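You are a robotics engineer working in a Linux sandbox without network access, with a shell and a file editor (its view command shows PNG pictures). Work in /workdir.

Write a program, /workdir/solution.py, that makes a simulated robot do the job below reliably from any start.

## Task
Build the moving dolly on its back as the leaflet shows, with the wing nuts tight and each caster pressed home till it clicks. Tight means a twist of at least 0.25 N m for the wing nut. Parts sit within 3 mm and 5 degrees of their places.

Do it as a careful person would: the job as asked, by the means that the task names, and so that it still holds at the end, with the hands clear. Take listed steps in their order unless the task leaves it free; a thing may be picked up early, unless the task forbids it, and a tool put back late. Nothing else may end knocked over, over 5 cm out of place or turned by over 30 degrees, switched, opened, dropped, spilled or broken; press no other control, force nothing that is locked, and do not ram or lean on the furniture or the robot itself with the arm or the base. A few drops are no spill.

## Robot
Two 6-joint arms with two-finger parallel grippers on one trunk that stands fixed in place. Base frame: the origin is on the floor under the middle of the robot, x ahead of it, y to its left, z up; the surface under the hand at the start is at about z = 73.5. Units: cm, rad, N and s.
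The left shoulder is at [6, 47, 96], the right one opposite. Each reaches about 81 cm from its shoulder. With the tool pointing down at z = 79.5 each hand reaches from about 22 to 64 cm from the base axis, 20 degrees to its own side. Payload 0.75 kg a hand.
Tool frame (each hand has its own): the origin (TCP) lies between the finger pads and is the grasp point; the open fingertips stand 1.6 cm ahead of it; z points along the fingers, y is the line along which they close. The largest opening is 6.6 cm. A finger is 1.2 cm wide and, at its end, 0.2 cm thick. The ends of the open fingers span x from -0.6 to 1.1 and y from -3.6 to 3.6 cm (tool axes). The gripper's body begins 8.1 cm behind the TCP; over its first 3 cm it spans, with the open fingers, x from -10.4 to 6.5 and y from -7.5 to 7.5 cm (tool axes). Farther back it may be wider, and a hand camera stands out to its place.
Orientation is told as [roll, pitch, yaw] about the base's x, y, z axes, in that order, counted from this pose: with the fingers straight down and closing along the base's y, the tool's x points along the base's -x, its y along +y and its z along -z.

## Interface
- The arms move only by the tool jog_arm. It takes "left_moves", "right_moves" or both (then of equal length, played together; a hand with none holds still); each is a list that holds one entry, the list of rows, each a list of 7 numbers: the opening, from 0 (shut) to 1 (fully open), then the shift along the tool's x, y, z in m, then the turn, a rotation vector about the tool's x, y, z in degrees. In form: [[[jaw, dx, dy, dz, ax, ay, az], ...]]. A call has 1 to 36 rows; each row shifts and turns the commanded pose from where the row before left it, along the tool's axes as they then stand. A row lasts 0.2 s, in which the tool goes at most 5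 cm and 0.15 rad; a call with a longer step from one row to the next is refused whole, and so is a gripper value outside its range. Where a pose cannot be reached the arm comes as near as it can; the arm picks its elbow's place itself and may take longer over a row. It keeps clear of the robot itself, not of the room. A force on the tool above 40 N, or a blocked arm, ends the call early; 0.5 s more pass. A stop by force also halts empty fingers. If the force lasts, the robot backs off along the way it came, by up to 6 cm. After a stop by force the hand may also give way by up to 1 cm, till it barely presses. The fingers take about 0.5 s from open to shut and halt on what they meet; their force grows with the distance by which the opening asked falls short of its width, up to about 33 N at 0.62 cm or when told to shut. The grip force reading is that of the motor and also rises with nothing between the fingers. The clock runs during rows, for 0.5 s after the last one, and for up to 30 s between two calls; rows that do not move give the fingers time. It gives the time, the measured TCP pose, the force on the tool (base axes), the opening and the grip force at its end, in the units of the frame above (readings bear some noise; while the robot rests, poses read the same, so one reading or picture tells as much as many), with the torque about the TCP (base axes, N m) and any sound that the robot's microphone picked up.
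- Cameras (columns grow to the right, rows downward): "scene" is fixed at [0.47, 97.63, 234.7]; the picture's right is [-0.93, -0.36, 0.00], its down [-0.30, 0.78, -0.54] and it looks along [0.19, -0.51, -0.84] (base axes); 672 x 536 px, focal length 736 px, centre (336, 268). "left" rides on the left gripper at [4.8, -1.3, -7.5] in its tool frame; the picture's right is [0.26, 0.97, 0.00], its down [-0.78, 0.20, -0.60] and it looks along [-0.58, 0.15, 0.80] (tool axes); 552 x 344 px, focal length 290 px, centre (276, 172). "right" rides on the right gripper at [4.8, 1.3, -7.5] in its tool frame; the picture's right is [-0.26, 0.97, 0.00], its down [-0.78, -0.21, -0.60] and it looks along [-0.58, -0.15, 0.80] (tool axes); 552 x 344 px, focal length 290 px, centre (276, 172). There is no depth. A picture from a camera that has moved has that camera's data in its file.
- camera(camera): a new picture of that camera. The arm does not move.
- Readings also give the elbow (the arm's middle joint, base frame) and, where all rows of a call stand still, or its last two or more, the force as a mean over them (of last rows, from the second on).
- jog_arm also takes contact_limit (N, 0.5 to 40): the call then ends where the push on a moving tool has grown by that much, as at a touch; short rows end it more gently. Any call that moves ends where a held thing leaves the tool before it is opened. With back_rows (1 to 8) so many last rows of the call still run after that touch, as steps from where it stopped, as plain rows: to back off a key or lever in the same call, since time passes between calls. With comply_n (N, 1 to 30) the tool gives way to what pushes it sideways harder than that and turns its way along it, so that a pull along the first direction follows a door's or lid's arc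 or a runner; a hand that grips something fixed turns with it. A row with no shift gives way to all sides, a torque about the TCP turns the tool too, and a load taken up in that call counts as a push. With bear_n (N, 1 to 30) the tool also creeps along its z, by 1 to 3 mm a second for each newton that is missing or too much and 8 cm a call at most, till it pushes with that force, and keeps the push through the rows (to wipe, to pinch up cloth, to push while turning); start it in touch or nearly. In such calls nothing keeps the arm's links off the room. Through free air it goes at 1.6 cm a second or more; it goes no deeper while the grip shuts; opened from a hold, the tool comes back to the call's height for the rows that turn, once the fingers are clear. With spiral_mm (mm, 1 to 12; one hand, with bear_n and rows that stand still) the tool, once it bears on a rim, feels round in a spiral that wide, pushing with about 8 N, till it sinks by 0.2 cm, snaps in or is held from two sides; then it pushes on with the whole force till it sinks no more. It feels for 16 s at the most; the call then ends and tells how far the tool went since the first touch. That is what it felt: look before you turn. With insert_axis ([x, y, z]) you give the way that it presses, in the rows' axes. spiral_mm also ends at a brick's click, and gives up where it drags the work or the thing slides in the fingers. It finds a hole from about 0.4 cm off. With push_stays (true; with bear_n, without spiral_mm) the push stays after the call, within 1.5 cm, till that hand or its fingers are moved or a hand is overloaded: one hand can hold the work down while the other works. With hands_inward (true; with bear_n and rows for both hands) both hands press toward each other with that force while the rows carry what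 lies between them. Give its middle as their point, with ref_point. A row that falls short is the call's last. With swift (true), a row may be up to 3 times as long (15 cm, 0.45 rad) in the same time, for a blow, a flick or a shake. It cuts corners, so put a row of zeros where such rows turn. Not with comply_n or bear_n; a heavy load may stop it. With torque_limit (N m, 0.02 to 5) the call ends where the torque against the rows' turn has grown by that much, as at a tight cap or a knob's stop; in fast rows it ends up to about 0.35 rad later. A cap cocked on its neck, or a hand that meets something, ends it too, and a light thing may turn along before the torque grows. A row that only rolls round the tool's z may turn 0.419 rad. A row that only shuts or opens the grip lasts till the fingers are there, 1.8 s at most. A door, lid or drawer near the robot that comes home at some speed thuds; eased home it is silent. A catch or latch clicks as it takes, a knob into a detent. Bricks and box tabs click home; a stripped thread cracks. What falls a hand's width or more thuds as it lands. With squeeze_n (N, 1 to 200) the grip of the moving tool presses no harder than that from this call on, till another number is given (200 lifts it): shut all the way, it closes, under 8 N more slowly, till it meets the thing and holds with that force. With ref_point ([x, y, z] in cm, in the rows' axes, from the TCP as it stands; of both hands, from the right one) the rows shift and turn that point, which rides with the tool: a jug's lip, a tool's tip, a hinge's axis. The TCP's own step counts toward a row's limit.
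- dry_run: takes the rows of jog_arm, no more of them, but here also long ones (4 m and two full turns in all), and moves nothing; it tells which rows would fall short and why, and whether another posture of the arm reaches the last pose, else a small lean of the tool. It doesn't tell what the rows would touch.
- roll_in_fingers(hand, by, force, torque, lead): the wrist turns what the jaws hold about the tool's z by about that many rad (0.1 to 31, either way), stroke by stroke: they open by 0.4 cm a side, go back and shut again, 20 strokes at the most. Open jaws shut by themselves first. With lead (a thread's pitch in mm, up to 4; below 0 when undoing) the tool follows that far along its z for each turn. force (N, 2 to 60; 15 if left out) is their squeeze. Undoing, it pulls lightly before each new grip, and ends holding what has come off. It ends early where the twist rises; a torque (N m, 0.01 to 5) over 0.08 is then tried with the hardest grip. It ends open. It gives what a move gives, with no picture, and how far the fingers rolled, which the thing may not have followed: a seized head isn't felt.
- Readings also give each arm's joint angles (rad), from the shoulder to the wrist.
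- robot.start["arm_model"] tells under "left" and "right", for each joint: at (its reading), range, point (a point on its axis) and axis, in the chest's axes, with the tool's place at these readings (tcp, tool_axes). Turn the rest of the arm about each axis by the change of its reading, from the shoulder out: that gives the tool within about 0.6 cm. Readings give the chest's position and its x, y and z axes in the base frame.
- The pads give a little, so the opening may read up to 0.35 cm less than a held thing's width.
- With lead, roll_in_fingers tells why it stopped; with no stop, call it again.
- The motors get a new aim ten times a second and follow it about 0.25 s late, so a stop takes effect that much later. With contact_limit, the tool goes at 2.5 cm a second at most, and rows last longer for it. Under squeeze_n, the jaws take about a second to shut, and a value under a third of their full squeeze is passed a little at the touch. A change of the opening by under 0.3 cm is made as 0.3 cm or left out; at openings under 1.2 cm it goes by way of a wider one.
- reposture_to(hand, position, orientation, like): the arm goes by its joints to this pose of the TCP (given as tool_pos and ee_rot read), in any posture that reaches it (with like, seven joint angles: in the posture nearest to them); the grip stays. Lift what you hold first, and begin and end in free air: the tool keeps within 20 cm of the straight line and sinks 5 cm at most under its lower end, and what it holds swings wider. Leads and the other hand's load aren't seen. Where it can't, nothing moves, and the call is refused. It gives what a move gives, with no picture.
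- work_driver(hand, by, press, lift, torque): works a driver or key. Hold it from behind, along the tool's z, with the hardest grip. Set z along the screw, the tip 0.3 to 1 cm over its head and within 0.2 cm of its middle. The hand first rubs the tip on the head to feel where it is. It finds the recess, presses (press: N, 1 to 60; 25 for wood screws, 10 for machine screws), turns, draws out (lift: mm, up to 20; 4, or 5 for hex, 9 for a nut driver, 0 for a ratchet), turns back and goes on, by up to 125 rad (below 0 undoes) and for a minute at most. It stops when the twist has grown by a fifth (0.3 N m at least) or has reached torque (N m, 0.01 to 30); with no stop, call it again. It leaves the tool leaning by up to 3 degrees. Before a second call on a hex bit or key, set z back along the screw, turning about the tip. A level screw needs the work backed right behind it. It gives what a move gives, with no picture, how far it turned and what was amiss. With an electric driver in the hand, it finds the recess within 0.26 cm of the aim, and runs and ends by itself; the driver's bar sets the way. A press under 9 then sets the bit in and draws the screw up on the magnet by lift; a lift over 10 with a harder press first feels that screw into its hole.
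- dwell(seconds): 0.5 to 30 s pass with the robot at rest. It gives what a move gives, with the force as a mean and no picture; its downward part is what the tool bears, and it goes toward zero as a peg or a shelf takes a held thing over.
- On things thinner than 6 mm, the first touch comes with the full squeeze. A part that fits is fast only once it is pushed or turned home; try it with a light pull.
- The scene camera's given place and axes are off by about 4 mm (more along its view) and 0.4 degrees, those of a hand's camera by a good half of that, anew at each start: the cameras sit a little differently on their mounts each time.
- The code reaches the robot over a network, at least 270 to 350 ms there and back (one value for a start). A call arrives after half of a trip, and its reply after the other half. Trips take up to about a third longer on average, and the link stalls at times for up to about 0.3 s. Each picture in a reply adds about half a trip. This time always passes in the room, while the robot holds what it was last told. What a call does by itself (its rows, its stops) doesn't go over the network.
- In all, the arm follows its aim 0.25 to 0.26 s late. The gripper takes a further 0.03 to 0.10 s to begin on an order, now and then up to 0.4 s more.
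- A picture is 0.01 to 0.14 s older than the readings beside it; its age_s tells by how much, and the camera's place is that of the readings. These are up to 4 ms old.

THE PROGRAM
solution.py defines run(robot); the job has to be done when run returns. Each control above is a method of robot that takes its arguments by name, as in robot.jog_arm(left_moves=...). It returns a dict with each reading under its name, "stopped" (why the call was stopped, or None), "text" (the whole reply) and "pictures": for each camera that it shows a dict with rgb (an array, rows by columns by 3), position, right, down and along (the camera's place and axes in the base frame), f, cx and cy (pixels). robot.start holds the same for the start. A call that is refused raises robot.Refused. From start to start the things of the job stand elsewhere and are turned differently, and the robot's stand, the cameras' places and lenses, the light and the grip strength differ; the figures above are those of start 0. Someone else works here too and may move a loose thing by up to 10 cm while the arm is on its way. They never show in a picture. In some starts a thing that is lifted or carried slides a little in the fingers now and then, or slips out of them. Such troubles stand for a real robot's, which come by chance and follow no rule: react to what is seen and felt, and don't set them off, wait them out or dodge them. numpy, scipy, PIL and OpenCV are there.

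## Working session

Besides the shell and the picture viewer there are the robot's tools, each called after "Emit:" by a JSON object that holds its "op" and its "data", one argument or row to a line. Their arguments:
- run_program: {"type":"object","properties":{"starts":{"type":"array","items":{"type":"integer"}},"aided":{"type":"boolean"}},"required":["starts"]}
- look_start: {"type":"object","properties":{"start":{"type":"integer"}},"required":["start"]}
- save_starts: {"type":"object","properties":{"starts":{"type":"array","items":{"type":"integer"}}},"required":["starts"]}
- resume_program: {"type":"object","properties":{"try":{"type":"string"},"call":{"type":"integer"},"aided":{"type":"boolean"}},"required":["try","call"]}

Start 0 reads:
time: 0.0
left_tool_pos: [28.48, 4.1, 106.29]
left_ee_rot: [0.012, 0.009, -0.006]
left_force: [-0.4, -0.7, 0.3]
left_wrist_torque: [0.02, 0.0, 0.02]
left_width: 6.6
left_grasp_force: 0.1
left_joint angles: [1.087, 0.497, 0.0, 0.848, 0.003, 1.813, 1.08]
left_elbow: [15.1, 29.7, 119.5]
right_tool_pos: [34.1, -32.03, 107.23]
right_ee_rot: [-0.007, 0.012, 0.002]
right_force: [-0.1, -0.2, 0.2]
right_wrist_torque: [0.03, 0.0, -0.02]
right_width: 6.6
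right_grasp_force: 0.0
right_joint angles: [0.49, -0.127, 0.0, 1.676, 0.0, 1.609, 0.487]
right_elbow: [7.92, -46.01, 126.52]
chest position: [0.0, 0.01, 96.0]
chest axes: [[1.0, 0.0, 0.0], [0.0, 1.0, 0.0], [0.0, 0.0, 1.0]]
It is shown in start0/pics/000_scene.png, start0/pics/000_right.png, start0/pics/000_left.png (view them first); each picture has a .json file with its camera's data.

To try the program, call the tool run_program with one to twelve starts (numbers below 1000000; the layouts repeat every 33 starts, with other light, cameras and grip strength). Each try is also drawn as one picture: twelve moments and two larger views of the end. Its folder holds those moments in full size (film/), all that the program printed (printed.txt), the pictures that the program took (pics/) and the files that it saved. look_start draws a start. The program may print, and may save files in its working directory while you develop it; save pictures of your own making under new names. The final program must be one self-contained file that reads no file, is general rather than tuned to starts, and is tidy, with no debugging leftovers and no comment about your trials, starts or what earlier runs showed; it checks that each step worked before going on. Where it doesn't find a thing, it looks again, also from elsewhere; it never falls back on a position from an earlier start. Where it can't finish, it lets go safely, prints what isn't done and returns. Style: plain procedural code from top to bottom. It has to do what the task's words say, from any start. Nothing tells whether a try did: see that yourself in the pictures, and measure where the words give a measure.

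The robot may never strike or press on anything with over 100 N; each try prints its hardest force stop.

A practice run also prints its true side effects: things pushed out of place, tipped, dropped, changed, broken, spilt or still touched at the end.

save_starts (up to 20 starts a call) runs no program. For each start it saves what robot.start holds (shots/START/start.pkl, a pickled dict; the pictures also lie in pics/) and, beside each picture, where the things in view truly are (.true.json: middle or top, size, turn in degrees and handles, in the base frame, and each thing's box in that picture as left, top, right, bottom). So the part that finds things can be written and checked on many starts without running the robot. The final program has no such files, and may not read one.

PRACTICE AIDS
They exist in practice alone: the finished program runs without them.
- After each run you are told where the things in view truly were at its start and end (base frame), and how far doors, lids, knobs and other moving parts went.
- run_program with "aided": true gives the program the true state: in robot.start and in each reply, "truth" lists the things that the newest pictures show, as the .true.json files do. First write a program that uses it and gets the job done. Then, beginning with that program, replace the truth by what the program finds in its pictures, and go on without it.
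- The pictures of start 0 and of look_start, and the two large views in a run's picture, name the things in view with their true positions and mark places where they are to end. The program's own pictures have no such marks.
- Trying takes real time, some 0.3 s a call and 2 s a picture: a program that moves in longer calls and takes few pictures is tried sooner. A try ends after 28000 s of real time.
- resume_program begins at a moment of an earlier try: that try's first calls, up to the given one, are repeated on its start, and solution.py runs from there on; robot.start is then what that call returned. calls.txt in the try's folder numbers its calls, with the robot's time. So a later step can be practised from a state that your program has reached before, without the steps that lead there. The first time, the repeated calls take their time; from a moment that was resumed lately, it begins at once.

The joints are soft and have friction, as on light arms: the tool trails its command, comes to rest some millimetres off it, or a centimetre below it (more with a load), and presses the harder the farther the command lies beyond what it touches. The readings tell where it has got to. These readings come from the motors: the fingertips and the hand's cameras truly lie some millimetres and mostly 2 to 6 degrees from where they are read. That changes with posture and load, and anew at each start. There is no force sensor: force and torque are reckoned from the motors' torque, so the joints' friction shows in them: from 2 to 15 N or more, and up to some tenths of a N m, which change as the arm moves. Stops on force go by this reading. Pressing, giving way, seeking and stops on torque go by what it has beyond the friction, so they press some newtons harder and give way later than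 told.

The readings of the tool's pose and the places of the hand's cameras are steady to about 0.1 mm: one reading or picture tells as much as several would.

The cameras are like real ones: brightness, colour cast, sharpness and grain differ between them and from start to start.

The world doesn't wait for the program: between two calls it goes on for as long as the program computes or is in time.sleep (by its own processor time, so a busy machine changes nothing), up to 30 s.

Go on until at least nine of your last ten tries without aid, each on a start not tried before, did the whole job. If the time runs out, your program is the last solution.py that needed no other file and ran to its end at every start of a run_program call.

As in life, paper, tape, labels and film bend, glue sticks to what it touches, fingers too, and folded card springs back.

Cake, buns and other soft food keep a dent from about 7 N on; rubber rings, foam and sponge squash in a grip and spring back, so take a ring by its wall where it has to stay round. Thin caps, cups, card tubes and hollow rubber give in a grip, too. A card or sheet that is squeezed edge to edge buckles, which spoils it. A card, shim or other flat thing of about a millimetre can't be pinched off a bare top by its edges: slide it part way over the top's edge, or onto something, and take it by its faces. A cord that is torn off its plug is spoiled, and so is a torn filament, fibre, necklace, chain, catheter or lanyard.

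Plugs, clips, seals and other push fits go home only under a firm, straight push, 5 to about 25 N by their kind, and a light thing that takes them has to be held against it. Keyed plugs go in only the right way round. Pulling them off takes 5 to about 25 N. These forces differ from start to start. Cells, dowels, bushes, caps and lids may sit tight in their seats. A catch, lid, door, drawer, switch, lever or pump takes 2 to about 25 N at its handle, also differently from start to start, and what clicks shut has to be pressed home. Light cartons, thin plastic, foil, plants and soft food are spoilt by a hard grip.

```bash
cd /workdir && ls -laR . | head -50 && cat start0/pics/*.json; nproc; free -g; python3 -c "import cv2, numpy, scipy; print(cv2.__version__, numpy.__version__, scipy.__version__)"
```

```text
.:
total 16
drwxr-xr-x  4 agent agent 4096 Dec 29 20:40 .
drwxr-xr-x 22 root  root  4096 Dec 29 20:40 ..
drwxr-xr-x  2 agent agent 4096 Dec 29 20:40 pics
drwxr-xr-x  3 agent agent 4096 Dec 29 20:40 start0

./pics:
total 8
drwxr-xr-x 2 agent agent 4096 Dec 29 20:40 .
drwxr-xr-x 4 agent agent 4096 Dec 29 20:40 ..

./start0:
total 12
drwxr-xr-x 3 agent agent 4096 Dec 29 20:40 .
drwxr-xr-x 4 agent agent 4096 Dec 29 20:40 ..
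drwxr-xr-x 2 agent agent 4096 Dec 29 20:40 pics

./start0/pics:
total 996
drwxr-xr-x 2 agent agent   4096 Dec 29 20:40 .
drwxr-xr-x 3 agent agent   4096 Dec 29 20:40 ..
-rw-r--r-- 1 agent agent    194 Jan  1  1970 000_left.json
-rw-r--r-- 1 agent agent 250558 Jan  1  1970 000_left.png
-rw-r--r-- 1 agent agent    197 Jan  1  1970 000_right.json
-rw-r--r-- 1 agent agent 287985 Jan  1  1970 000_right.png
-rw-r--r-- 1 agent agent    195 Jan  1  1970 000_scene.json
-rw-r--r-- 1 agent agent 454125 Jan  1  1970 000_scene.png
{"position": [23.78, 2.79, 113.87], "right": [-0.2508, 0.968, 0.0148], "down": [0.7829, 0.1938, 0.5912], "along": [0.5694, 0.1598, -0.8064], "f": 290.3, "cx": 276.0, "cy": 172.0, "age_s": 0.043}{"position": [29.42, -30.7, 114.8], "right": [0.2536, 0.9672, -0.0105], "down": [0.7838, -0.1992, 0.5882], "along": [0.5668, -0.1574, -0.8087], "f": 290.3, "cx": 276.0, "cy": 172.0, "age_s": 0.026}{"position": [0.47, 97.63, 234.7], "right": [-0.9343, -0.3565, 0.0], "down": [-0.2994, 0.7846, -0.5429], "along": [0.1935, -0.5072, -0.8398], "f": 736.3, "cx": 336.0, "cy": 268.0, "age_s": 0.082}2
               total        used        free      shared  buff/cache   available
Mem:               3           0           3           0           0           3
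Swap:              0           0           0
4.12.0 2.3.5 1.16.1
```

View /workdir/start0/pics/000_scene.png

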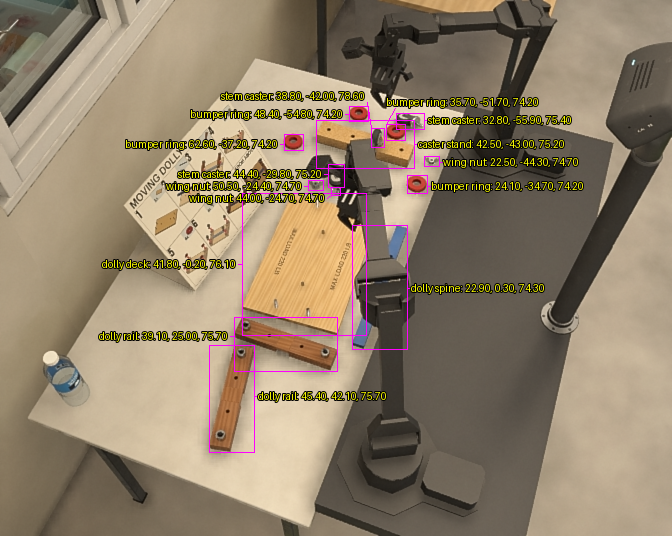

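View /workdir/start0/pics/000_left.png

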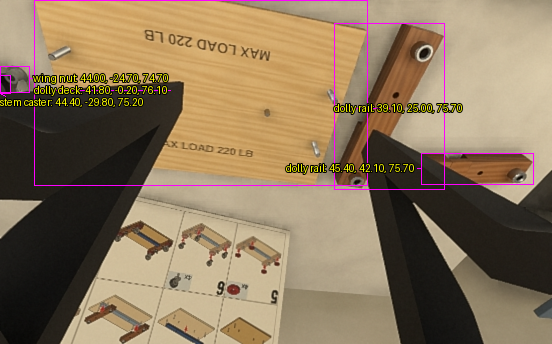

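View /workdir/start0/pics/000_right.png

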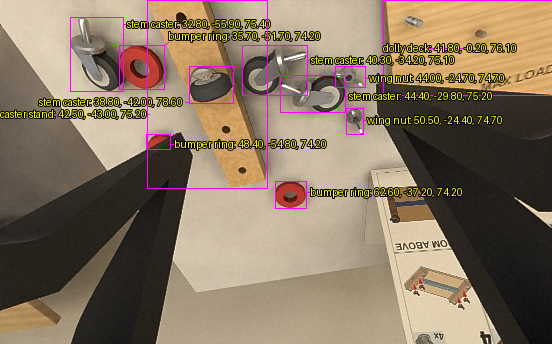

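Emit:
{"op": "save_starts", "data": {
  "starts": [0,1,2,3,4,5,6,7,8,9,10,11,12,13,14,15,16,17,18,19]
}}

```text
shots/0: start.pkl, pics/000_scene.true.json, pics/000_right.true.json, pics/000_left.true.json
shots/1: start.pkl, pics/000_scene.true.json, pics/000_right.true.json, pics/000_left.true.json
shots/2: start.pkl, pics/000_scene.true.json, pics/000_right.true.json, pics/000_left.true.json
shots/3: start.pkl, pics/000_scene.true.json, pics/000_right.true.json, pics/000_left.true.json
shots/4: start.pkl, pics/000_scene.true.json, pics/000_right.true.json, pics/000_left.true.json
shots/5: start.pkl, pics/000_scene.true.json, pics/000_right.true.json, pics/000_left.true.json
shots/6: start.pkl, pics/000_scene.true.json, pics/000_right.true.json, pics/000_left.true.json
shots/7: start.pkl, pics/000_scene.true.json, pics/000_right.true.json, pics/000_left.true.json
shots/8: start.pkl, pics/000_scene.true.json, pics/000_right.true.json, pics/000_left.true.json
shots/9: start.pkl, pics/000_scene.true.json, pics/000_right.true.json, pics/000_left.true.json
shots/10: start.pkl, pics/000_scene.true.json, pics/000_right.true.json, pics/000_left.true.json
shots/11: start.pkl, pics/000_scene.true.json, pics/000_right.true.json, pics/000_left.true.json
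shots/12: start.pkl, pics/000_scene.true.json, pics/000_right.true.json, pics/000_left.true.json
shots/13: start.pkl, pics/000_scene.true.json, pics/000_right.true.json, pics/000_left.true.json
shots/14: start.pkl, pics/000_scene.true.json, pics/000_right.true.json, pics/000_left.true.json
shots/15: start.pkl, pics/000_scene.true.json, pics/000_right.true.json, pics/000_left.true.json
shots/16: start.pkl, pics/000_scene.true.json, pics/000_right.true.json, pics/000_left.true.json
shots/17: start.pkl, pics/000_scene.true.json, pics/000_right.true.json, pics/000_left.true.json
shots/18: start.pkl, pics/000_scene.true.json, pics/000_right.true.json, pics/000_left.true.json
shots/19: start.pkl, pics/000_scene.true.json, pics/000_right.true.json, pics/000_left.true.json
```

```bash
cd /workdir && ls -R shots/0 && cat shots/0/pics/000_scene.true.json && python3 -c "
import pickle,pprint
d=pickle.load(open('shots/0/start.pkl','rb'))
for k,v in d.items():
    if k=='pictures':
        for c,p in v.items():
            print(c,{a:(b if a!='rgb' else b.shape) for a,b in p.items()})
    else:
        print(k); pprint.pprint(v,width=160)
"
```

```text
shots/0:
pics
start.pkl

shots/0/pics:
000_left.json
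000_left.png
000_left.true.json
000_right.json
000_right.png
000_right.true.json
000_scene.json
000_scene.png
000_scene.true.json
{"time_s": 0.0, "things": [{"name": "dolly deck", "centre": [41.8, -0.2, 76.1], "size": [38.0, 25.0, 5.3], "yaw": -87.0, "tilt": 0, "foot_top_z": [73.5, 78.8], "box": [242, 193, 366, 335]}, {"name": "dolly spine", "centre": [22.9, 0.3, 74.3], "size": [37.6, 3.0, 1.6], "yaw": -89.0, "tilt": 0, "foot_top_z": [73.5, 75.1], "box": [352, 225, 407, 349]}, {"name": "dolly rail", "centre": [39.1, 25.0, 75.7], "size": [4.6, 25.0, 4.4], "yaw": -90.0, "tilt": 0, "foot_top_z": [73.5, 77.9], "box": [234, 317, 337, 371]}, {"name": "dolly rail", "centre": [45.4, 42.1, 75.7], "size": [4.6, 25.0, 4.4], "yaw": -168.0, "tilt": 0, "foot_top_z": [73.5, 77.9], "box": [209, 345, 254, 452]}, {"name": "bumper ring", "centre": [24.1, -34.7, 74.2], "size": [5.6, 5.3, 1.4], "yaw": -90.0, "tilt": 0, "foot_top_z": [73.5, 74.9], "box": [407, 175, 427, 193]}, {"name": "bumper ring", "centre": [35.7, -51.7, 74.2], "size": [5.6, 5.3, 1.4], "yaw": 115.0, "tilt": 0, "foot_top_z": [73.5, 74.9], "box": [386, 124, 405, 140]}, {"name": "bumper ring", "centre": [48.4, -54.8, 74.2], "size": [5.6, 5.3, 1.4], "yaw": 92.0, "tilt": 0, "foot_top_z": [73.5, 74.9], "box": [349, 106, 368, 121]}, {"name": "bumper ring", "centre": [62.6, -37.2, 74.2], "size": [5.6, 5.3, 1.4], "yaw": -143.0, "tilt": 0, "foot_top_z": [73.5, 74.9], "box": [284, 134, 303, 150]}, {"name": "stem caster", "centre": [40.3, -34.2, 75.1], "size": [5.8, 3.7, 8.9], "yaw": 1.0, "tilt": 94, "foot_top_z": [72.5, 77.8]}, {"name": "wing nut", "centre": [22.5, -44.3, 74.7], "size": [4.2, 2.4, 2.5], "yaw": -167.0, "tilt": 0, "foot_top_z": [73.5, 76.0], "box": [424, 156, 439, 166]}, {"name": "stem caster", "centre": [38.8, -42.0,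 78.6], "size": [5.8, 3.7, 8.9], "yaw": 90.0, "tilt": 0, "foot_top_z": [74.1, 83.0], "box": [371, 128, 384, 147]}, {"name": "wing nut", "centre": [44.0, -24.7, 74.7], "size": [4.2, 2.4, 2.5], "yaw": 53.0, "tilt": 0, "foot_top_z": [73.5, 76.0], "box": [331, 187, 340, 195]}, {"name": "stem caster", "centre": [32.8, -55.9, 75.4], "size": [5.8, 3.7, 8.9], "yaw": 57.0, "tilt": 102, "foot_top_z": [72.1, 78.6], "box": [396, 113, 424, 129]}, {"name": "wing nut", "centre": [50.5, -24.4, 74.7], "size": [4.2, 2.4, 2.5], "yaw": -166.0, "tilt": 0, "foot_top_z": [73.5, 76.0], "box": [308, 180, 323, 190]}, {"name": "stem caster", "centre": [44.4, -29.8, 75.2], "size": [5.8, 3.7, 8.9], "yaw": 138.0, "tilt": 98, "foot_top_z": [72.7, 77.7], "box": [328, 164, 344, 187]}, {"name": "caster stand", "centre": [42.5, -43.0, 75.2], "size": [6.0, 28.0, 3.4], "yaw": -90.0, "tilt": 0, "foot_top_z": [73.5, 76.9], "box": [316, 120, 414, 168]}]}stopped
None
text
('time: 0.0\n'
 'left_tool_pos: [28.48, 4.1, 106.29]\n'
 'left_ee_rot: [0.012, 0.009, -0.006]\n'
 'left_force: [-0.4, -0.7, 0.3]\n'
 'left_wrist_torque: [0.02, 0.0, 0.02]\n'
 'left_width: 6.6\n'
 'left_grasp_force: 0.1\n'
 'left_joint angles: [1.087, 0.497, 0.0, 0.848, 0.003, 1.813, 1.08]\n'
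 'left_elbow: [15.1, 29.7, 119.5]\n'
 'right_tool_pos: [34.1, -32.03, 107.23]\n'
 'right_ee_rot: [-0.007, 0.012, 0.002]\n'
 'right_force: [-0.1, -0.2, 0.2]\n'
 'right_wrist_torque: [0.03, 0.0, -0.02]\n'
 'right_width: 6.6\n'
 'right_grasp_force: 0.0\n'
 'right_joint angles: [0.49, -0.127, 0.0, 1.676, 0.0, 1.609, 0.487]\n'
 'right_elbow: [7.92, -46.01, 126.52]\n'
 'chest position: [0.0, 0.01, 96.0]\n'
 'chest axes: [[1.0, 0.0, 0.0], [0.0, 1.0, 0.0], [0.0, 0.0, 1.0]]')
time
0.0
left_tool_pos
[28.48, 4.1, 106.29]
left_ee_rot
[0.012, 0.009, -0.006]
left_force
[-0.4, -0.7, 0.3]
left_wrist_torque
[0.02, 0.0, 0.02]
left_width
6.6
left_grasp_force
0.1
left_joint angles
[1.087, 0.497, 0.0, 0.848, 0.003, 1.813, 1.08]
left_elbow
[15.1, 29.7, 119.5]
right_tool_pos
[34.1, -32.03, 107.23]
right_ee_rot
[-0.007, 0.012, 0.002]
right_force
[-0.1, -0.2, 0.2]
right_wrist_torque
[0.03, 0.0, -0.02]
right_width
6.6
right_grasp_force
0.0
right_joint angles
[0.49, -0.127, 0.0, 1.676, 0.0, 1.609, 0.487]
right_elbow
[7.92, -46.01, 126.52]
chest position
[0.0, 0.01, 96.0]
chest axes
[[1.0, 0.0, 0.0], [0.0, 1.0, 0.0], [0.0, 0.0, 1.0]]
scene {'position': array([  0.47,  97.63, 234.7 ]), 'right': array([-0.9343, -0.3565,  0.    ]), 'down': array([-0.2994,  0.7846, -0.5429]), 'along': array([ 0.1935, -0.5072, -0.8398]), 'f': 736.3, 'cx': 336.0, 'cy': 268.0, 'age_s': 0.082, 'rgb': (536, 672, 3)}
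right {'position': array([ 29.42, -30.7 , 114.8 ]), 'right': array([ 0.2536,  0.9672, -0.0105]), 'down': array([ 0.7838, -0.1992,  0.5882]), 'along': array([ 0.5668, -0.1574, -0.8087]), 'f': 290.3, 'cx': 276.0, 'cy': 172.0, 'age_s': 0.026, 'rgb': (344, 552, 3)}
left {'position': array([ 23.78,   2.79, 113.87]), 'right': array([-0.2508,  0.968 ,  0.0148]), 'down': array([0.7829, 0.1938, 0.5912]), 'along': array([ 0.5694,  0.1598, -0.8064]), 'f': 290.3, 'cx': 276.0, 'cy': 172.0, 'age_s': 0.043, 'rgb': (344, 552, 3)}
arm_model
{'left': {'at': [1.08682, 0.49655, 0.0, 0.84771, 0.00314, 1.81375, 1.08106],
          'axis': [[0.0, 0.0, -1.0],
                   [0.8852, 0.4653, 0.0],
                   [0.0, 0.0, 0.0],
                   [0.8852, 0.4653, 0.0],
                   [-0.4534, 0.8626, -0.2246],
                   [0.8855, 0.4647, -0.003],
                   [0.0103, -0.0131, 0.9999]],
          'point': [[6.0, 47.0, -4.81],
                    [6.0, 47.0, 0.0],
                    [6.0, 47.0, 0.0],
                    [15.09, 29.71, 23.54],
                    [24.15, 12.46, 28.03],
                    [28.69, 3.84, 30.28],
                    [28.58, 3.97, 19.8]],
          'range': [[-3.05433, 3.05433], [-1.81514, 1.22173], [0.0, 0.0], [0.03491, 3.10669], [-3.05433, 3.05433], [-1.8326, 2.19911], [-3.05433, 3.05433]],
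          'slides': [False, False, False, False, False, False, False],
          'tcp': [28.49, 4.1, 10.3],
          'tool_axes': [[-0.9999, 0.0057, 0.0096], [0.0059, 0.9999, 0.013], [-0.0095, 0.0131, -0.9999]]},
 'right': {'at': [0.48991, -0.12689, 0.0, 1.67464, 0.0, 1.6085, 0.48695],
           'axis': [[0.0, 0.0, 1.0],
                    [-0.4706, 0.8823, 0.0],
                    [0.0, 0.0, 0.0],
                    [-0.4706, 0.8823, 0.0],
                    [0.8821, 0.4705, 0.023],
                    [-0.4706, 0.8823, 0.0],
                    [-0.0129, -0.0069, -0.9999]],
           'point': [[6.0, -47.0, -4.8],
                     [6.0, -47.0, 0.0],
                     [6.0, -47.0, 0.0],
                     [7.86, -46.01, 30.51],
                     [25.51, -36.6, 30.97],
                     [34.33, -31.89, 31.2],
                     [34.19, -31.96, 20.73]],
           'range': [[-3.05433, 3.05433], [-1.81514, 1.22173], [0.0, 0.0], [0.03491, 3.10669], [-3.05433, 3.05433], [-1.8326, 2.19911], [-3.05433, 3.05433]],
           'slides': [False, False, False, False, False, False, False],
           'tcp': [34.08, -32.03, 11.23],
           'tool_axes': [[-0.9999, -0.0021, 0.0121], [-0.0022, 1.0, -0.0069], [-0.0121, -0.0069, -0.9999]]}}
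```

Emit:
{"op": "save_starts", "data": {
  "starts": [20,21,22,23,24,25,26,27,28,29,30,31,32]
}}

```text
shots/20: start.pkl, pics/000_scene.true.json, pics/000_right.true.json, pics/000_left.true.json
shots/21: start.pkl, pics/000_scene.true.json, pics/000_right.true.json, pics/000_left.true.json
shots/22: start.pkl, pics/000_scene.true.json, pics/000_right.true.json, pics/000_left.true.json
shots/23: start.pkl, pics/000_scene.true.json, pics/000_right.true.json, pics/000_left.true.json
shots/24: start.pkl, pics/000_scene.true.json, pics/000_right.true.json, pics/000_left.true.json
shots/25: start.pkl, pics/000_scene.true.json, pics/000_right.true.json, pics/000_left.true.json
shots/26: start.pkl, pics/000_scene.true.json, pics/000_right.true.json, pics/000_left.true.json
shots/27: start.pkl, pics/000_scene.true.json, pics/000_right.true.json, pics/000_left.true.json
shots/28: start.pkl, pics/000_scene.true.json, pics/000_right.true.json, pics/000_left.true.json
shots/29: start.pkl, pics/000_scene.true.json, pics/000_right.true.json, pics/000_left.true.json
shots/30: start.pkl, pics/000_scene.true.json, pics/000_right.true.json, pics/000_left.true.json
shots/31: start.pkl, pics/000_scene.true.json, pics/000_right.true.json, pics/000_left.true.json
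shots/32: start.pkl, pics/000_scene.true.json, pics/000_right.true.json, pics/000_left.true.json
```

```bash
cd /workdir && mkdir -p v && python3 -c "
from PIL import Image
import pickle
for g in range(0,33,6):
    ims=[]
    W=Image.new('RGB',(672*3,536*2))
    for i,s in enumerate(range(g,min(g+6,33))):
        d=pickle.load(open(f'shots/{s}/start.pkl','rb'))
        W.paste(Image.fromarray(d['pictures']['scene']['rgb']),((i%3)*672,(i//3)*536))
    W.save(f'v/scenes{g}.png')
"
python3 - <<'E'
import json,pickle
for s in range(33):
    d=pickle.load(open(f'/workdir/shots/{s}/start.pkl','rb'))
    T={}
    for c in ['scene','left','right']:
        for t in json.load(open(f'/workdir/shots/{s}/pics/000_{c}.true.json'))['things']:
            T[(t['name'],tuple(t['centre']))]=t
    p=d['pictures']['scene']
    print(s,'cam',p['position'],p['f'],d['left_tool_pos'],d['right_tool_pos'],d['chest position'], d['arm_model']['left']['point'][1])
    if s<6:
      for k in sorted(T): print('   ',k,T[k]['size'],T[k]['yaw'],T[k]['tilt'],T[k]['foot_top_z'])
E
```

```text
0 cam [  0.47  97.63 234.7 ] 736.3 [28.48, 4.1, 106.29] [34.1, -32.03, 107.23] [0.0, 0.01, 96.0] [6.0, 47.0, 0.0]
    ('bumper ring', (24.1, -34.7, 74.2)) [5.6, 5.3, 1.4] -90.0 0 [73.5, 74.9]
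    ('bumper ring', (35.7, -51.7, 74.2)) [5.6, 5.3, 1.4] 115.0 0 [73.5, 74.9]
    ('bumper ring', (48.4, -54.8, 74.2)) [5.6, 5.3, 1.4] 92.0 0 [73.5, 74.9]
    ('bumper ring', (62.6, -37.2, 74.2)) [5.6, 5.3, 1.4] -143.0 0 [73.5, 74.9]
    ('caster stand', (42.5, -43.0, 75.2)) [6.0, 28.0, 3.4] -90.0 0 [73.5, 76.9]
    ('dolly deck', (41.8, -0.2, 76.1)) [38.0, 25.0, 5.3] -87.0 0 [73.5, 78.8]
    ('dolly rail', (39.1, 25.0, 75.7)) [4.6, 25.0, 4.4] -90.0 0 [73.5, 77.9]
    ('dolly rail', (45.4, 42.1, 75.7)) [4.6, 25.0, 4.4] -168.0 0 [73.5, 77.9]
    ('dolly spine', (22.9, 0.3, 74.3)) [37.6, 3.0, 1.6] -89.0 0 [73.5, 75.1]
    ('stem caster', (32.8, -55.9, 75.4)) [5.8, 3.7, 8.9] 57.0 102 [72.1, 78.6]
    ('stem caster', (38.8, -42.0, 78.6)) [5.8, 3.7, 8.9] 90.0 0 [74.1, 83.0]
    ('stem caster', (40.3, -34.2, 75.1)) [5.8, 3.7, 8.9] 1.0 94 [72.5, 77.8]
    ('stem caster', (44.4, -29.8, 75.2)) [5.8, 3.7, 8.9] 138.0 98 [72.7, 77.7]
    ('wing nut', (22.5, -44.3, 74.7)) [4.2, 2.4, 2.5] -167.0 0 [73.5, 76.0]
    ('wing nut', (44.0, -24.7, 74.7)) [4.2, 2.4, 2.5] 53.0 0 [73.5, 76.0]
    ('wing nut', (50.5, -24.4, 74.7)) [4.2, 2.4, 2.5] -166.0 0 [73.5, 76.0]
1 cam [ -14.79 -134.74  202.49] 736.3 [34.64, 6.23, 97.89] [33.7, -24.63, 106.35] [-0.0, 0.0, 96.0] [6.0, 47.0, 0.0]
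    ('bumper ring', (24.2, -23.3, 74.2)) [5.6, 5.3, 1.4] -112.0 0 [73.5, 74.9]
    ('bumper ring', (35.9, -29.9, 74.2)) [5.6, 5.3, 1.4] -78.0 0 [73.5, 74.9]
    ('bumper ring', (45.1, -29.0, 74.2)) [5.6, 5.3, 1.4] -79.0 0 [73.5, 74.9]
    ('bumper ring', (66.5, -23.1, 74.2)) [5.6, 5.3, 1.4] -119.0 0 [73.5, 74.9]
    ('dolly deck', (41.1, 2.8, 76.1)) [38.0, 25.0, 5.3] -91.0 0 [73.5, 78.8]
    ('dolly rail', (35.2, 51.4, 75.7)) [4.6, 25.0, 4.4] -122.0 0 [73.5, 77.9]
    ('dolly rail', (38.1, 32.4, 75.7)) [4.6, 25.0, 4.4] -110.0 0 [73.5, 77.9]
    ('dolly spine', (22.8, 4.4, 74.3)) [37.6, 3.0, 1.6] -91.0 0 [73.5, 75.1]
    ('stem caster', (29.2, -49.5, 75.1)) [5.8, 3.7, 8.9] -101.0 94 [72.5, 77.8]
    ('stem caster', (29.8, -42.8, 75.2)) [5.8, 3.7, 8.9] 119.0 98 [72.7, 77.7]
    ('stem caster', (53.3, -50.2, 75.1)) [5.8, 3.7, 8.9] -48.0 94 [72.5, 77.8]
    ('stem caster', (68.9, -34.8, 75.1)) [5.8, 3.7, 8.9] -97.0 94 [72.5, 77.8]
    ('wing nut', (34.4, -19.4, 74.7)) [4.2, 2.4, 2.5] 180.0 0 [73.5, 76.0]
    ('wing nut', (40.3, -21.8, 74.7)) [4.2, 2.4, 2.5] -90.0 0 [73.5, 76.0]
    ('wing nut', (46.7, -21.1, 74.7)) [4.2, 2.4, 2.5] -135.0 0 [73.5, 76.0]
    ('wing nut', (54.3, -26.4, 74.7)) [4.2, 2.4, 2.5] 17.0 0 [73.5, 76.0]
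2 cam [-20.95 -91.08 186.26] 693.9 [35.11, 2.33, 99.16] [30.59, -33.07, 97.49] [0.01, 0.01, 95.99] [6.0, 47.0, 0.0]
    ('bumper ring', (24.3, -34.5, 74.2)) [5.6, 5.3, 1.4] -107.0 0 [73.5, 74.9]
    ('bumper ring', (38.1, -33.4, 74.2)) [5.6, 5.3, 1.4] -97.0 0 [73.5, 74.9]
    ('bumper ring', (51.2, -34.3, 74.2)) [5.6, 5.3, 1.4] 86.0 0 [73.5, 74.9]
    ('bumper ring', (65.3, -26.0, 74.2)) [5.6, 5.3, 1.4] 87.0 0 [73.5, 74.9]
    ('dolly deck', (43.2, -0.1, 76.1)) [38.0, 25.0, 5.3] -90.0 0 [73.5, 78.8]
    ('dolly rail', (36.6, 23.7, 75.7)) [4.6, 25.0, 4.4] -88.0 0 [73.5, 77.9]
    ('dolly rail', (49.2, 42.4, 75.7)) [4.6, 25.0, 4.4] -109.0 0 [73.5, 77.9]
    ('dolly spine', (21.7, -9.6, 74.3)) [37.6, 3.0, 1.6] -90.0 0 [73.5, 75.1]
    ('stem caster', (24.6, -50.1, 75.1)) [5.8, 3.7, 8.9] -13.0 94 [72.5, 77.8]
    ('stem caster', (40.5, -53.2, 75.1)) [5.8, 3.7, 8.9] 94.0 94 [72.5, 77.8]
    ('stem caster', (52.6, -50.5, 75.2)) [5.8, 3.7, 8.9] -169.0 98 [72.7, 77.7]
    ('stem caster', (67.9, -35.7, 75.1)) [5.8, 3.7, 8.9] -158.0 94 [72.5, 77.8]
    ('wing nut', (32.1, -23.5, 74.7)) [4.2, 2.4, 2.5] 37.0 0 [73.5, 76.0]
    ('wing nut', (39.5, -24.0, 74.7)) [4.2, 2.4, 2.5] -96.0 0 [73.5, 76.0]
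    ('wing nut', (46.0, -24.5, 74.7)) [4.2, 2.4, 2.5] -89.0 0 [73.5, 76.0]
    ('wing nut', (57.4, -27.1, 74.7)) [4.2, 2.4, 2.5] 41.0 0 [73.5, 76.0]
3 cam [-45.44 -78.83 173.13] 736.3 [28.73, 0.65, 94.67] [42.52, -33.24, 97.86] [0.01, -0.01, 96.0] [6.0, 47.0, 0.0]
    ('bumper ring', (42.9, -28.9, 74.2)) [5.6, 5.3, 1.4] -96.0 0 [73.5, 74.9]
    ('bumper ring', (51.8, -29.2, 74.2)) [5.6, 5.3, 1.4] -90.0 0 [73.5, 74.9]
    ('bumper ring', (60.9, -49.6, 74.2)) [5.6, 5.3, 1.4] -67.0 0 [73.5, 74.9]
    ('bumper ring', (63.2, -24.6, 74.2)) [5.6, 5.3, 1.4] -29.0 0 [73.5, 74.9]
    ('caster stand', (47.5, -38.0, 75.2)) [6.0, 28.0, 3.4] -90.0 0 [73.5, 76.9]
    ('dolly deck', (47.0, 3.0, 76.1)) [38.0, 25.0, 5.3] -90.0 0 [73.5, 78.8]
    ('dolly rail', (47.2, 30.4, 75.7)) [4.6, 25.0, 4.4] 98.0 0 [73.5, 77.9]
    ('dolly rail', (53.8, 50.1, 75.7)) [4.6, 25.0, 4.4] -132.0 0 [73.5, 77.9]
    ('dolly spine', (28.0, 5.4, 74.3)) [37.6, 3.0, 1.6] -85.0 0 [73.5, 75.1]
    ('stem caster', (29.9, -47.4, 75.1)) [5.8, 3.7, 8.9] 169.0 94 [72.5, 77.8]
    ('stem caster', (41.2, -44.4, 75.2)) [5.8, 3.7, 8.9] -129.0 98 [72.7, 77.7]
    ('stem caster', (52.6, -20.5, 75.1)) [5.8, 3.7, 8.9] 27.0 94 [72.5, 77.8]
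    ('stem caster', (58.6, -37.0, 78.6)) [5.8, 3.7, 8.9] 90.0 0 [74.1, 83.0]
    ('wing nut', (28.8, -22.1, 74.7)) [4.2, 2.4, 2.5] 13.0 0 [73.5, 76.0]
    ('wing nut', (54.2, -48.0, 74.7)) [4.2, 2.4, 2.5] -93.0 0 [73.5, 76.0]
    ('wing nut', (72.3, -33.9, 74.7)) [4.2, 2.4, 2.5] 62.0 0 [73.5, 76.0]
4 cam [  9.9   87.13 141.09] 595.2 [34.54, 6.87, 98.81] [35.34, -22.16, 102.36] [0.01, 0.02, 96.0] [6.0, 47.0, 0.0]
    ('bumper ring', (28.7, -24.4, 74.2)) [5.6, 5.3, 1.4] -109.0 0 [73.5, 74.9]
    ('bumper ring', (37.4, -43.5, 74.2)) [5.6, 5.3, 1.4] -81.0 0 [73.5, 74.9]
    ('bumper ring', (45.1, -20.2, 74.2)) [5.6, 5.3, 1.4] -13.0 0 [73.5, 74.9]
    ('bumper ring', (54.1, -19.9, 74.2)) [5.6, 5.3, 1.4] 105.0 0 [73.5, 74.9]
    ('dolly deck', (41.6, 9.7, 76.1)) [38.0, 25.0, 5.3] -91.0 0 [73.5, 78.8]
    ('dolly rail', (41.7, 36.9, 75.7)) [4.6, 25.0, 4.4] -87.0 0 [73.5, 77.9]
    ('dolly rail', (47.4, 45.5, 75.7)) [4.6, 25.0, 4.4] -95.0 0 [73.5, 77.9]
    ('dolly spine', (23.3, 9.2, 74.3)) [37.6, 3.0, 1.6] -92.0 0 [73.5, 75.1]
    ('stem caster', (25.7, -34.6, 75.1)) [5.8, 3.7, 8.9] -9.0 94 [72.5, 77.8]
    ('stem caster', (36.8, -27.4, 75.1)) [5.8, 3.7, 8.9] -122.0 94 [72.5, 77.8]
    ('stem caster', (53.6, -32.0, 78.6)) [5.8, 3.7, 8.9] 90.0 0 [74.1, 83.0]
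    ('stem caster', (61.4, -40.4, 75.1)) [5.8, 3.7, 8.9] 0.0 94 [72.5, 77.8]
    ('wing nut', (25.1, -15.3, 74.7)) [4.2, 2.4, 2.5] -94.0 0 [73.5, 76.0]
    ('wing nut', (33.4, -15.1, 74.7)) [4.2, 2.4, 2.5] 18.0 0 [73.5, 76.0]
    ('wing nut', (48.3, -42.3, 74.7)) [4.2, 2.4, 2.5] 38.0 0 [73.5, 76.0]
    ('wing nut', (64.7, -29.0, 74.7)) [4.2, 2.4, 2.5] -147.0 0 [73.5, 76.0]
5 cam [-12.7  103.48 226.46] 736.3 [28.5, 3.95, 106.37] [42.37, -31.78, 102.35] [-0.0, 0.01, 95.99] [6.0, 47.0, 0.0]
    ('bumper ring', (24.5, -23.0, 74.2)) [5.6, 5.3, 1.4] 26.0 0 [73.5, 74.9]
    ('bumper ring', (34.4, -28.9, 74.2)) [5.6, 5.3, 1.4] 158.0 0 [73.5, 74.9]
    ('bumper ring', (56.5, -48.6, 74.2)) [5.6, 5.3, 1.4] 48.0 0 [73.5, 74.9]
    ('bumper ring', (63.8, -20.3, 74.2)) [5.6, 5.3, 1.4] -111.0 0 [73.5, 74.9]
    ('dolly deck', (43.9, 2.7, 76.1)) [38.0, 25.0, 5.3] -89.0 0 [73.5, 78.8]
    ('dolly rail', (34.2, 41.7, 75.7)) [4.6, 25.0, 4.4] -70.0 0 [73.5, 77.9]
    ('dolly rail', (41.5, 29.9, 75.7)) [4.6, 25.0, 4.4] -88.0 0 [73.5, 77.9]
    ('dolly spine', (23.5, 4.0, 74.3)) [37.6, 3.0, 1.6] -86.0 0 [73.5, 75.1]
    ('stem caster', (25.6, -48.6, 75.1)) [5.8, 3.7, 8.9] 30.0 94 [72.5, 77.8]
    ('stem caster', (42.4, -50.1, 75.1)) [5.8, 3.7, 8.9] 91.0 94 [72.5, 77.8]
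    ('stem caster', (45.7, -43.2, 75.1)) [5.8, 3.7, 8.9] 64.0 94 [72.5, 77.8]
    ('stem caster', (63.2, -36.1, 75.1)) [5.8, 3.7, 8.9] -38.0 94 [72.5, 77.8]
    ('wing nut', (40.8, -21.6, 74.7)) [4.2, 2.4, 2.5] -101.0 0 [73.5, 76.0]
    ('wing nut', (42.9, -31.2, 74.7)) [4.2, 2.4, 2.5] 6.0 0 [73.5, 76.0]
    ('wing nut', (47.1, -22.5, 74.7)) [4.2, 2.4, 2.5] -113.0 0 [73.5, 76.0]
    ('wing nut', (53.0, -27.9, 74.7)) [4.2, 2.4, 2.5] 122.0 0 [73.5, 76.0]
6 cam [ 15.08  85.74 154.24] 488.3 [34.16, 8.86, 103.45] [36.92, -19.35, 102.15] [-0.0, 0.0, 96.0] [6.0, 47.0, 0.0]
7 cam [ -48.3  -113.02  200.18] 736.3 [35.13, 0.5, 97.24] [40.64, -39.41, 99.76] [-0.01, 0.0, 95.99] [6.0, 47.0, 0.0]
8 cam [ -7.25  95.52 225.91] 736.3 [35.13, 1.77, 99.3] [34.33, -36.33, 99.0] [-0.01, -0.0, 96.0] [6.0, 47.0, 0.0]
9 cam [-48.1  117.91 192.94] 736.3 [34.54, 6.85, 101.5] [35.41, -22.1, 101.12] [0.01, 0.0, 96.0] [6.0, 47.0, 0.0]
10 cam [-44.47 -74.04 172.03] 736.3 [34.62, 6.2, 98.19] [38.4, -31.6, 99.44] [0.01, -0.01, 95.99] [6.0, 47.0, 0.0]
11 cam [ 17.88 -75.42 157.6 ] 500.7 [33.72, 10.13, 100.74] [40.47, -30.65, 97.29] [0.0, 0.01, 95.98] [6.0, 47.0, 0.0]
12 cam [  8.93  71.33 198.88] 623.1 [33.64, 10.59, 98.28] [36.78, -25.86, 105.86] [0.02, -0.01, 96.01] [6.0, 47.0, 0.0]
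13 cam [ -17.38 -126.66  208.54] 736.3 [28.59, 3.54, 106.73] [42.74, -39.31, 99.61] [0.01, 0.01, 96.0] [6.0, 47.0, 0.0]
14 cam [-30.71 101.17 163.24] 736.3 [33.89, 9.76, 103.43] [36.22, -29.73, 99.64] [0.01, -0.02, 96.0] [6.0, 47.0, 0.0]
15 cam [ -63.73 -105.7   199.64] 736.3 [28.59, -2.97, 94.57] [36.84, -41.64, 101.45] [-0.01, 0.0, 95.98] [6.0, 47.0, 0.0]
16 cam [-11.26 101.1  230.91] 736.3 [34.41, 7.31, 98.29] [34.55, -23.47, 107.68] [-0.0, -0.02, 95.99] [6.0, 47.0, 0.0]
17 cam [-28.1   92.24 223.1 ] 736.3 [28.68, -0.21, 94.65] [32.61, -39.47, 100.02] [0.02, 0.02, 96.01] [6.0, 47.0, 0.0]
18 cam [ -4.55 -71.78 156.87] 488.4 [35.21, -0.67, 97.75] [38.74, -41.16, 106.15] [-0.01, 0.0, 95.99] [6.0, 47.0, 0.0]
19 cam [  1.22   4.89 228.84] 719.2 [28.23, 6.01, 106.12] [48.84, -33.53, 97.37] [-0.01, 0.01, 96.0] [6.0, 47.0, 0.0]
20 cam [-25.24 -91.13 186.22] 736.3 [28.67, 2.95, 105.77] [40.59, -37.31, 97.38] [-0.02, -0.02, 95.99] [6.0, 47.0, 0.0]
21 cam [ -7.76 -90.16 183.39] 736.3 [34.81, 5.23, 98.06] [35.4, -36.79, 104.95] [0.01, 0.02, 96.0] [6.0, 47.0, 0.0]
22 cam [-40.47 -91.49 225.97] 736.3 [28.79, 1.49, 106.39] [47.77, -34.84, 99.44] [0.01, 0.02, 96.0] [6.0, 47.0, 0.0]
23 cam [-61.81  99.6  202.28] 736.3 [34.64, 6.12, 99.82] [43.89, -40.31, 104.15] [0.0, 0.0, 96.0] [6.0, 47.0, 0.0]
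24 cam [ -1.94  35.16 174.02] 509.6 [35.04, 3.34, 100.93] [43.21, -40.01, 106.86] [0.01, 0.02, 96.0] [6.0, 47.0, 0.0]
25 cam [  9.88 -86.05 194.61] 636.6 [35.2, 2.07, 103.02] [43.8, -35.07, 101.53] [0.0, -0.0, 95.99] [6.0, 47.0, 0.0]
26 cam [-64.17 166.06 205.22] 736.3 [34.95, 4.26, 98.74] [37.19, -24.16, 98.11] [0.01, 0.0, 96.01] [6.0, 47.0, 0.0]
27 cam [ 27.7   81.57 142.37] 556.0 [34.53, 7.0, 98.9] [40.47, -38.74, 100.12] [0.0, -0.01, 95.98] [6.0, 47.0, 0.0]
28 cam [ -5.33 -62.28 202.81] 697.5 [33.63, 10.74, 98.21] [32.09, -14.65, 101.91] [0.02, 0.01, 95.99] [6.0, 47.0, 0.0]
29 cam [  5.92 -92.1  188.92] 689.6 [35.13, 1.2, 98.35] [36.84, -35.22, 98.61] [-0.01, 0.0, 96.0] [6.0, 47.0, 0.0]
30 cam [ -36.85 -190.87  208.57] 736.3 [35.15, 2.22, 102.24] [41.71, -32.2, 97.04] [0.01, 0.0, 96.0] [6.0, 47.0, 0.0]
31 cam [-21.62  84.96 191.14] 736.3 [35.14, 2.75, 103.33] [44.0, -32.73, 102.44] [-0.0, -0.0, 96.0] [6.0, 47.0, 0.0]
32 cam [ 10.66 120.15 170.01] 729.8 [28.0, 6.89, 104.84] [35.31, -22.16, 104.41] [0.0, -0.01, 96.01] [6.0, 47.0, 0.0]
```

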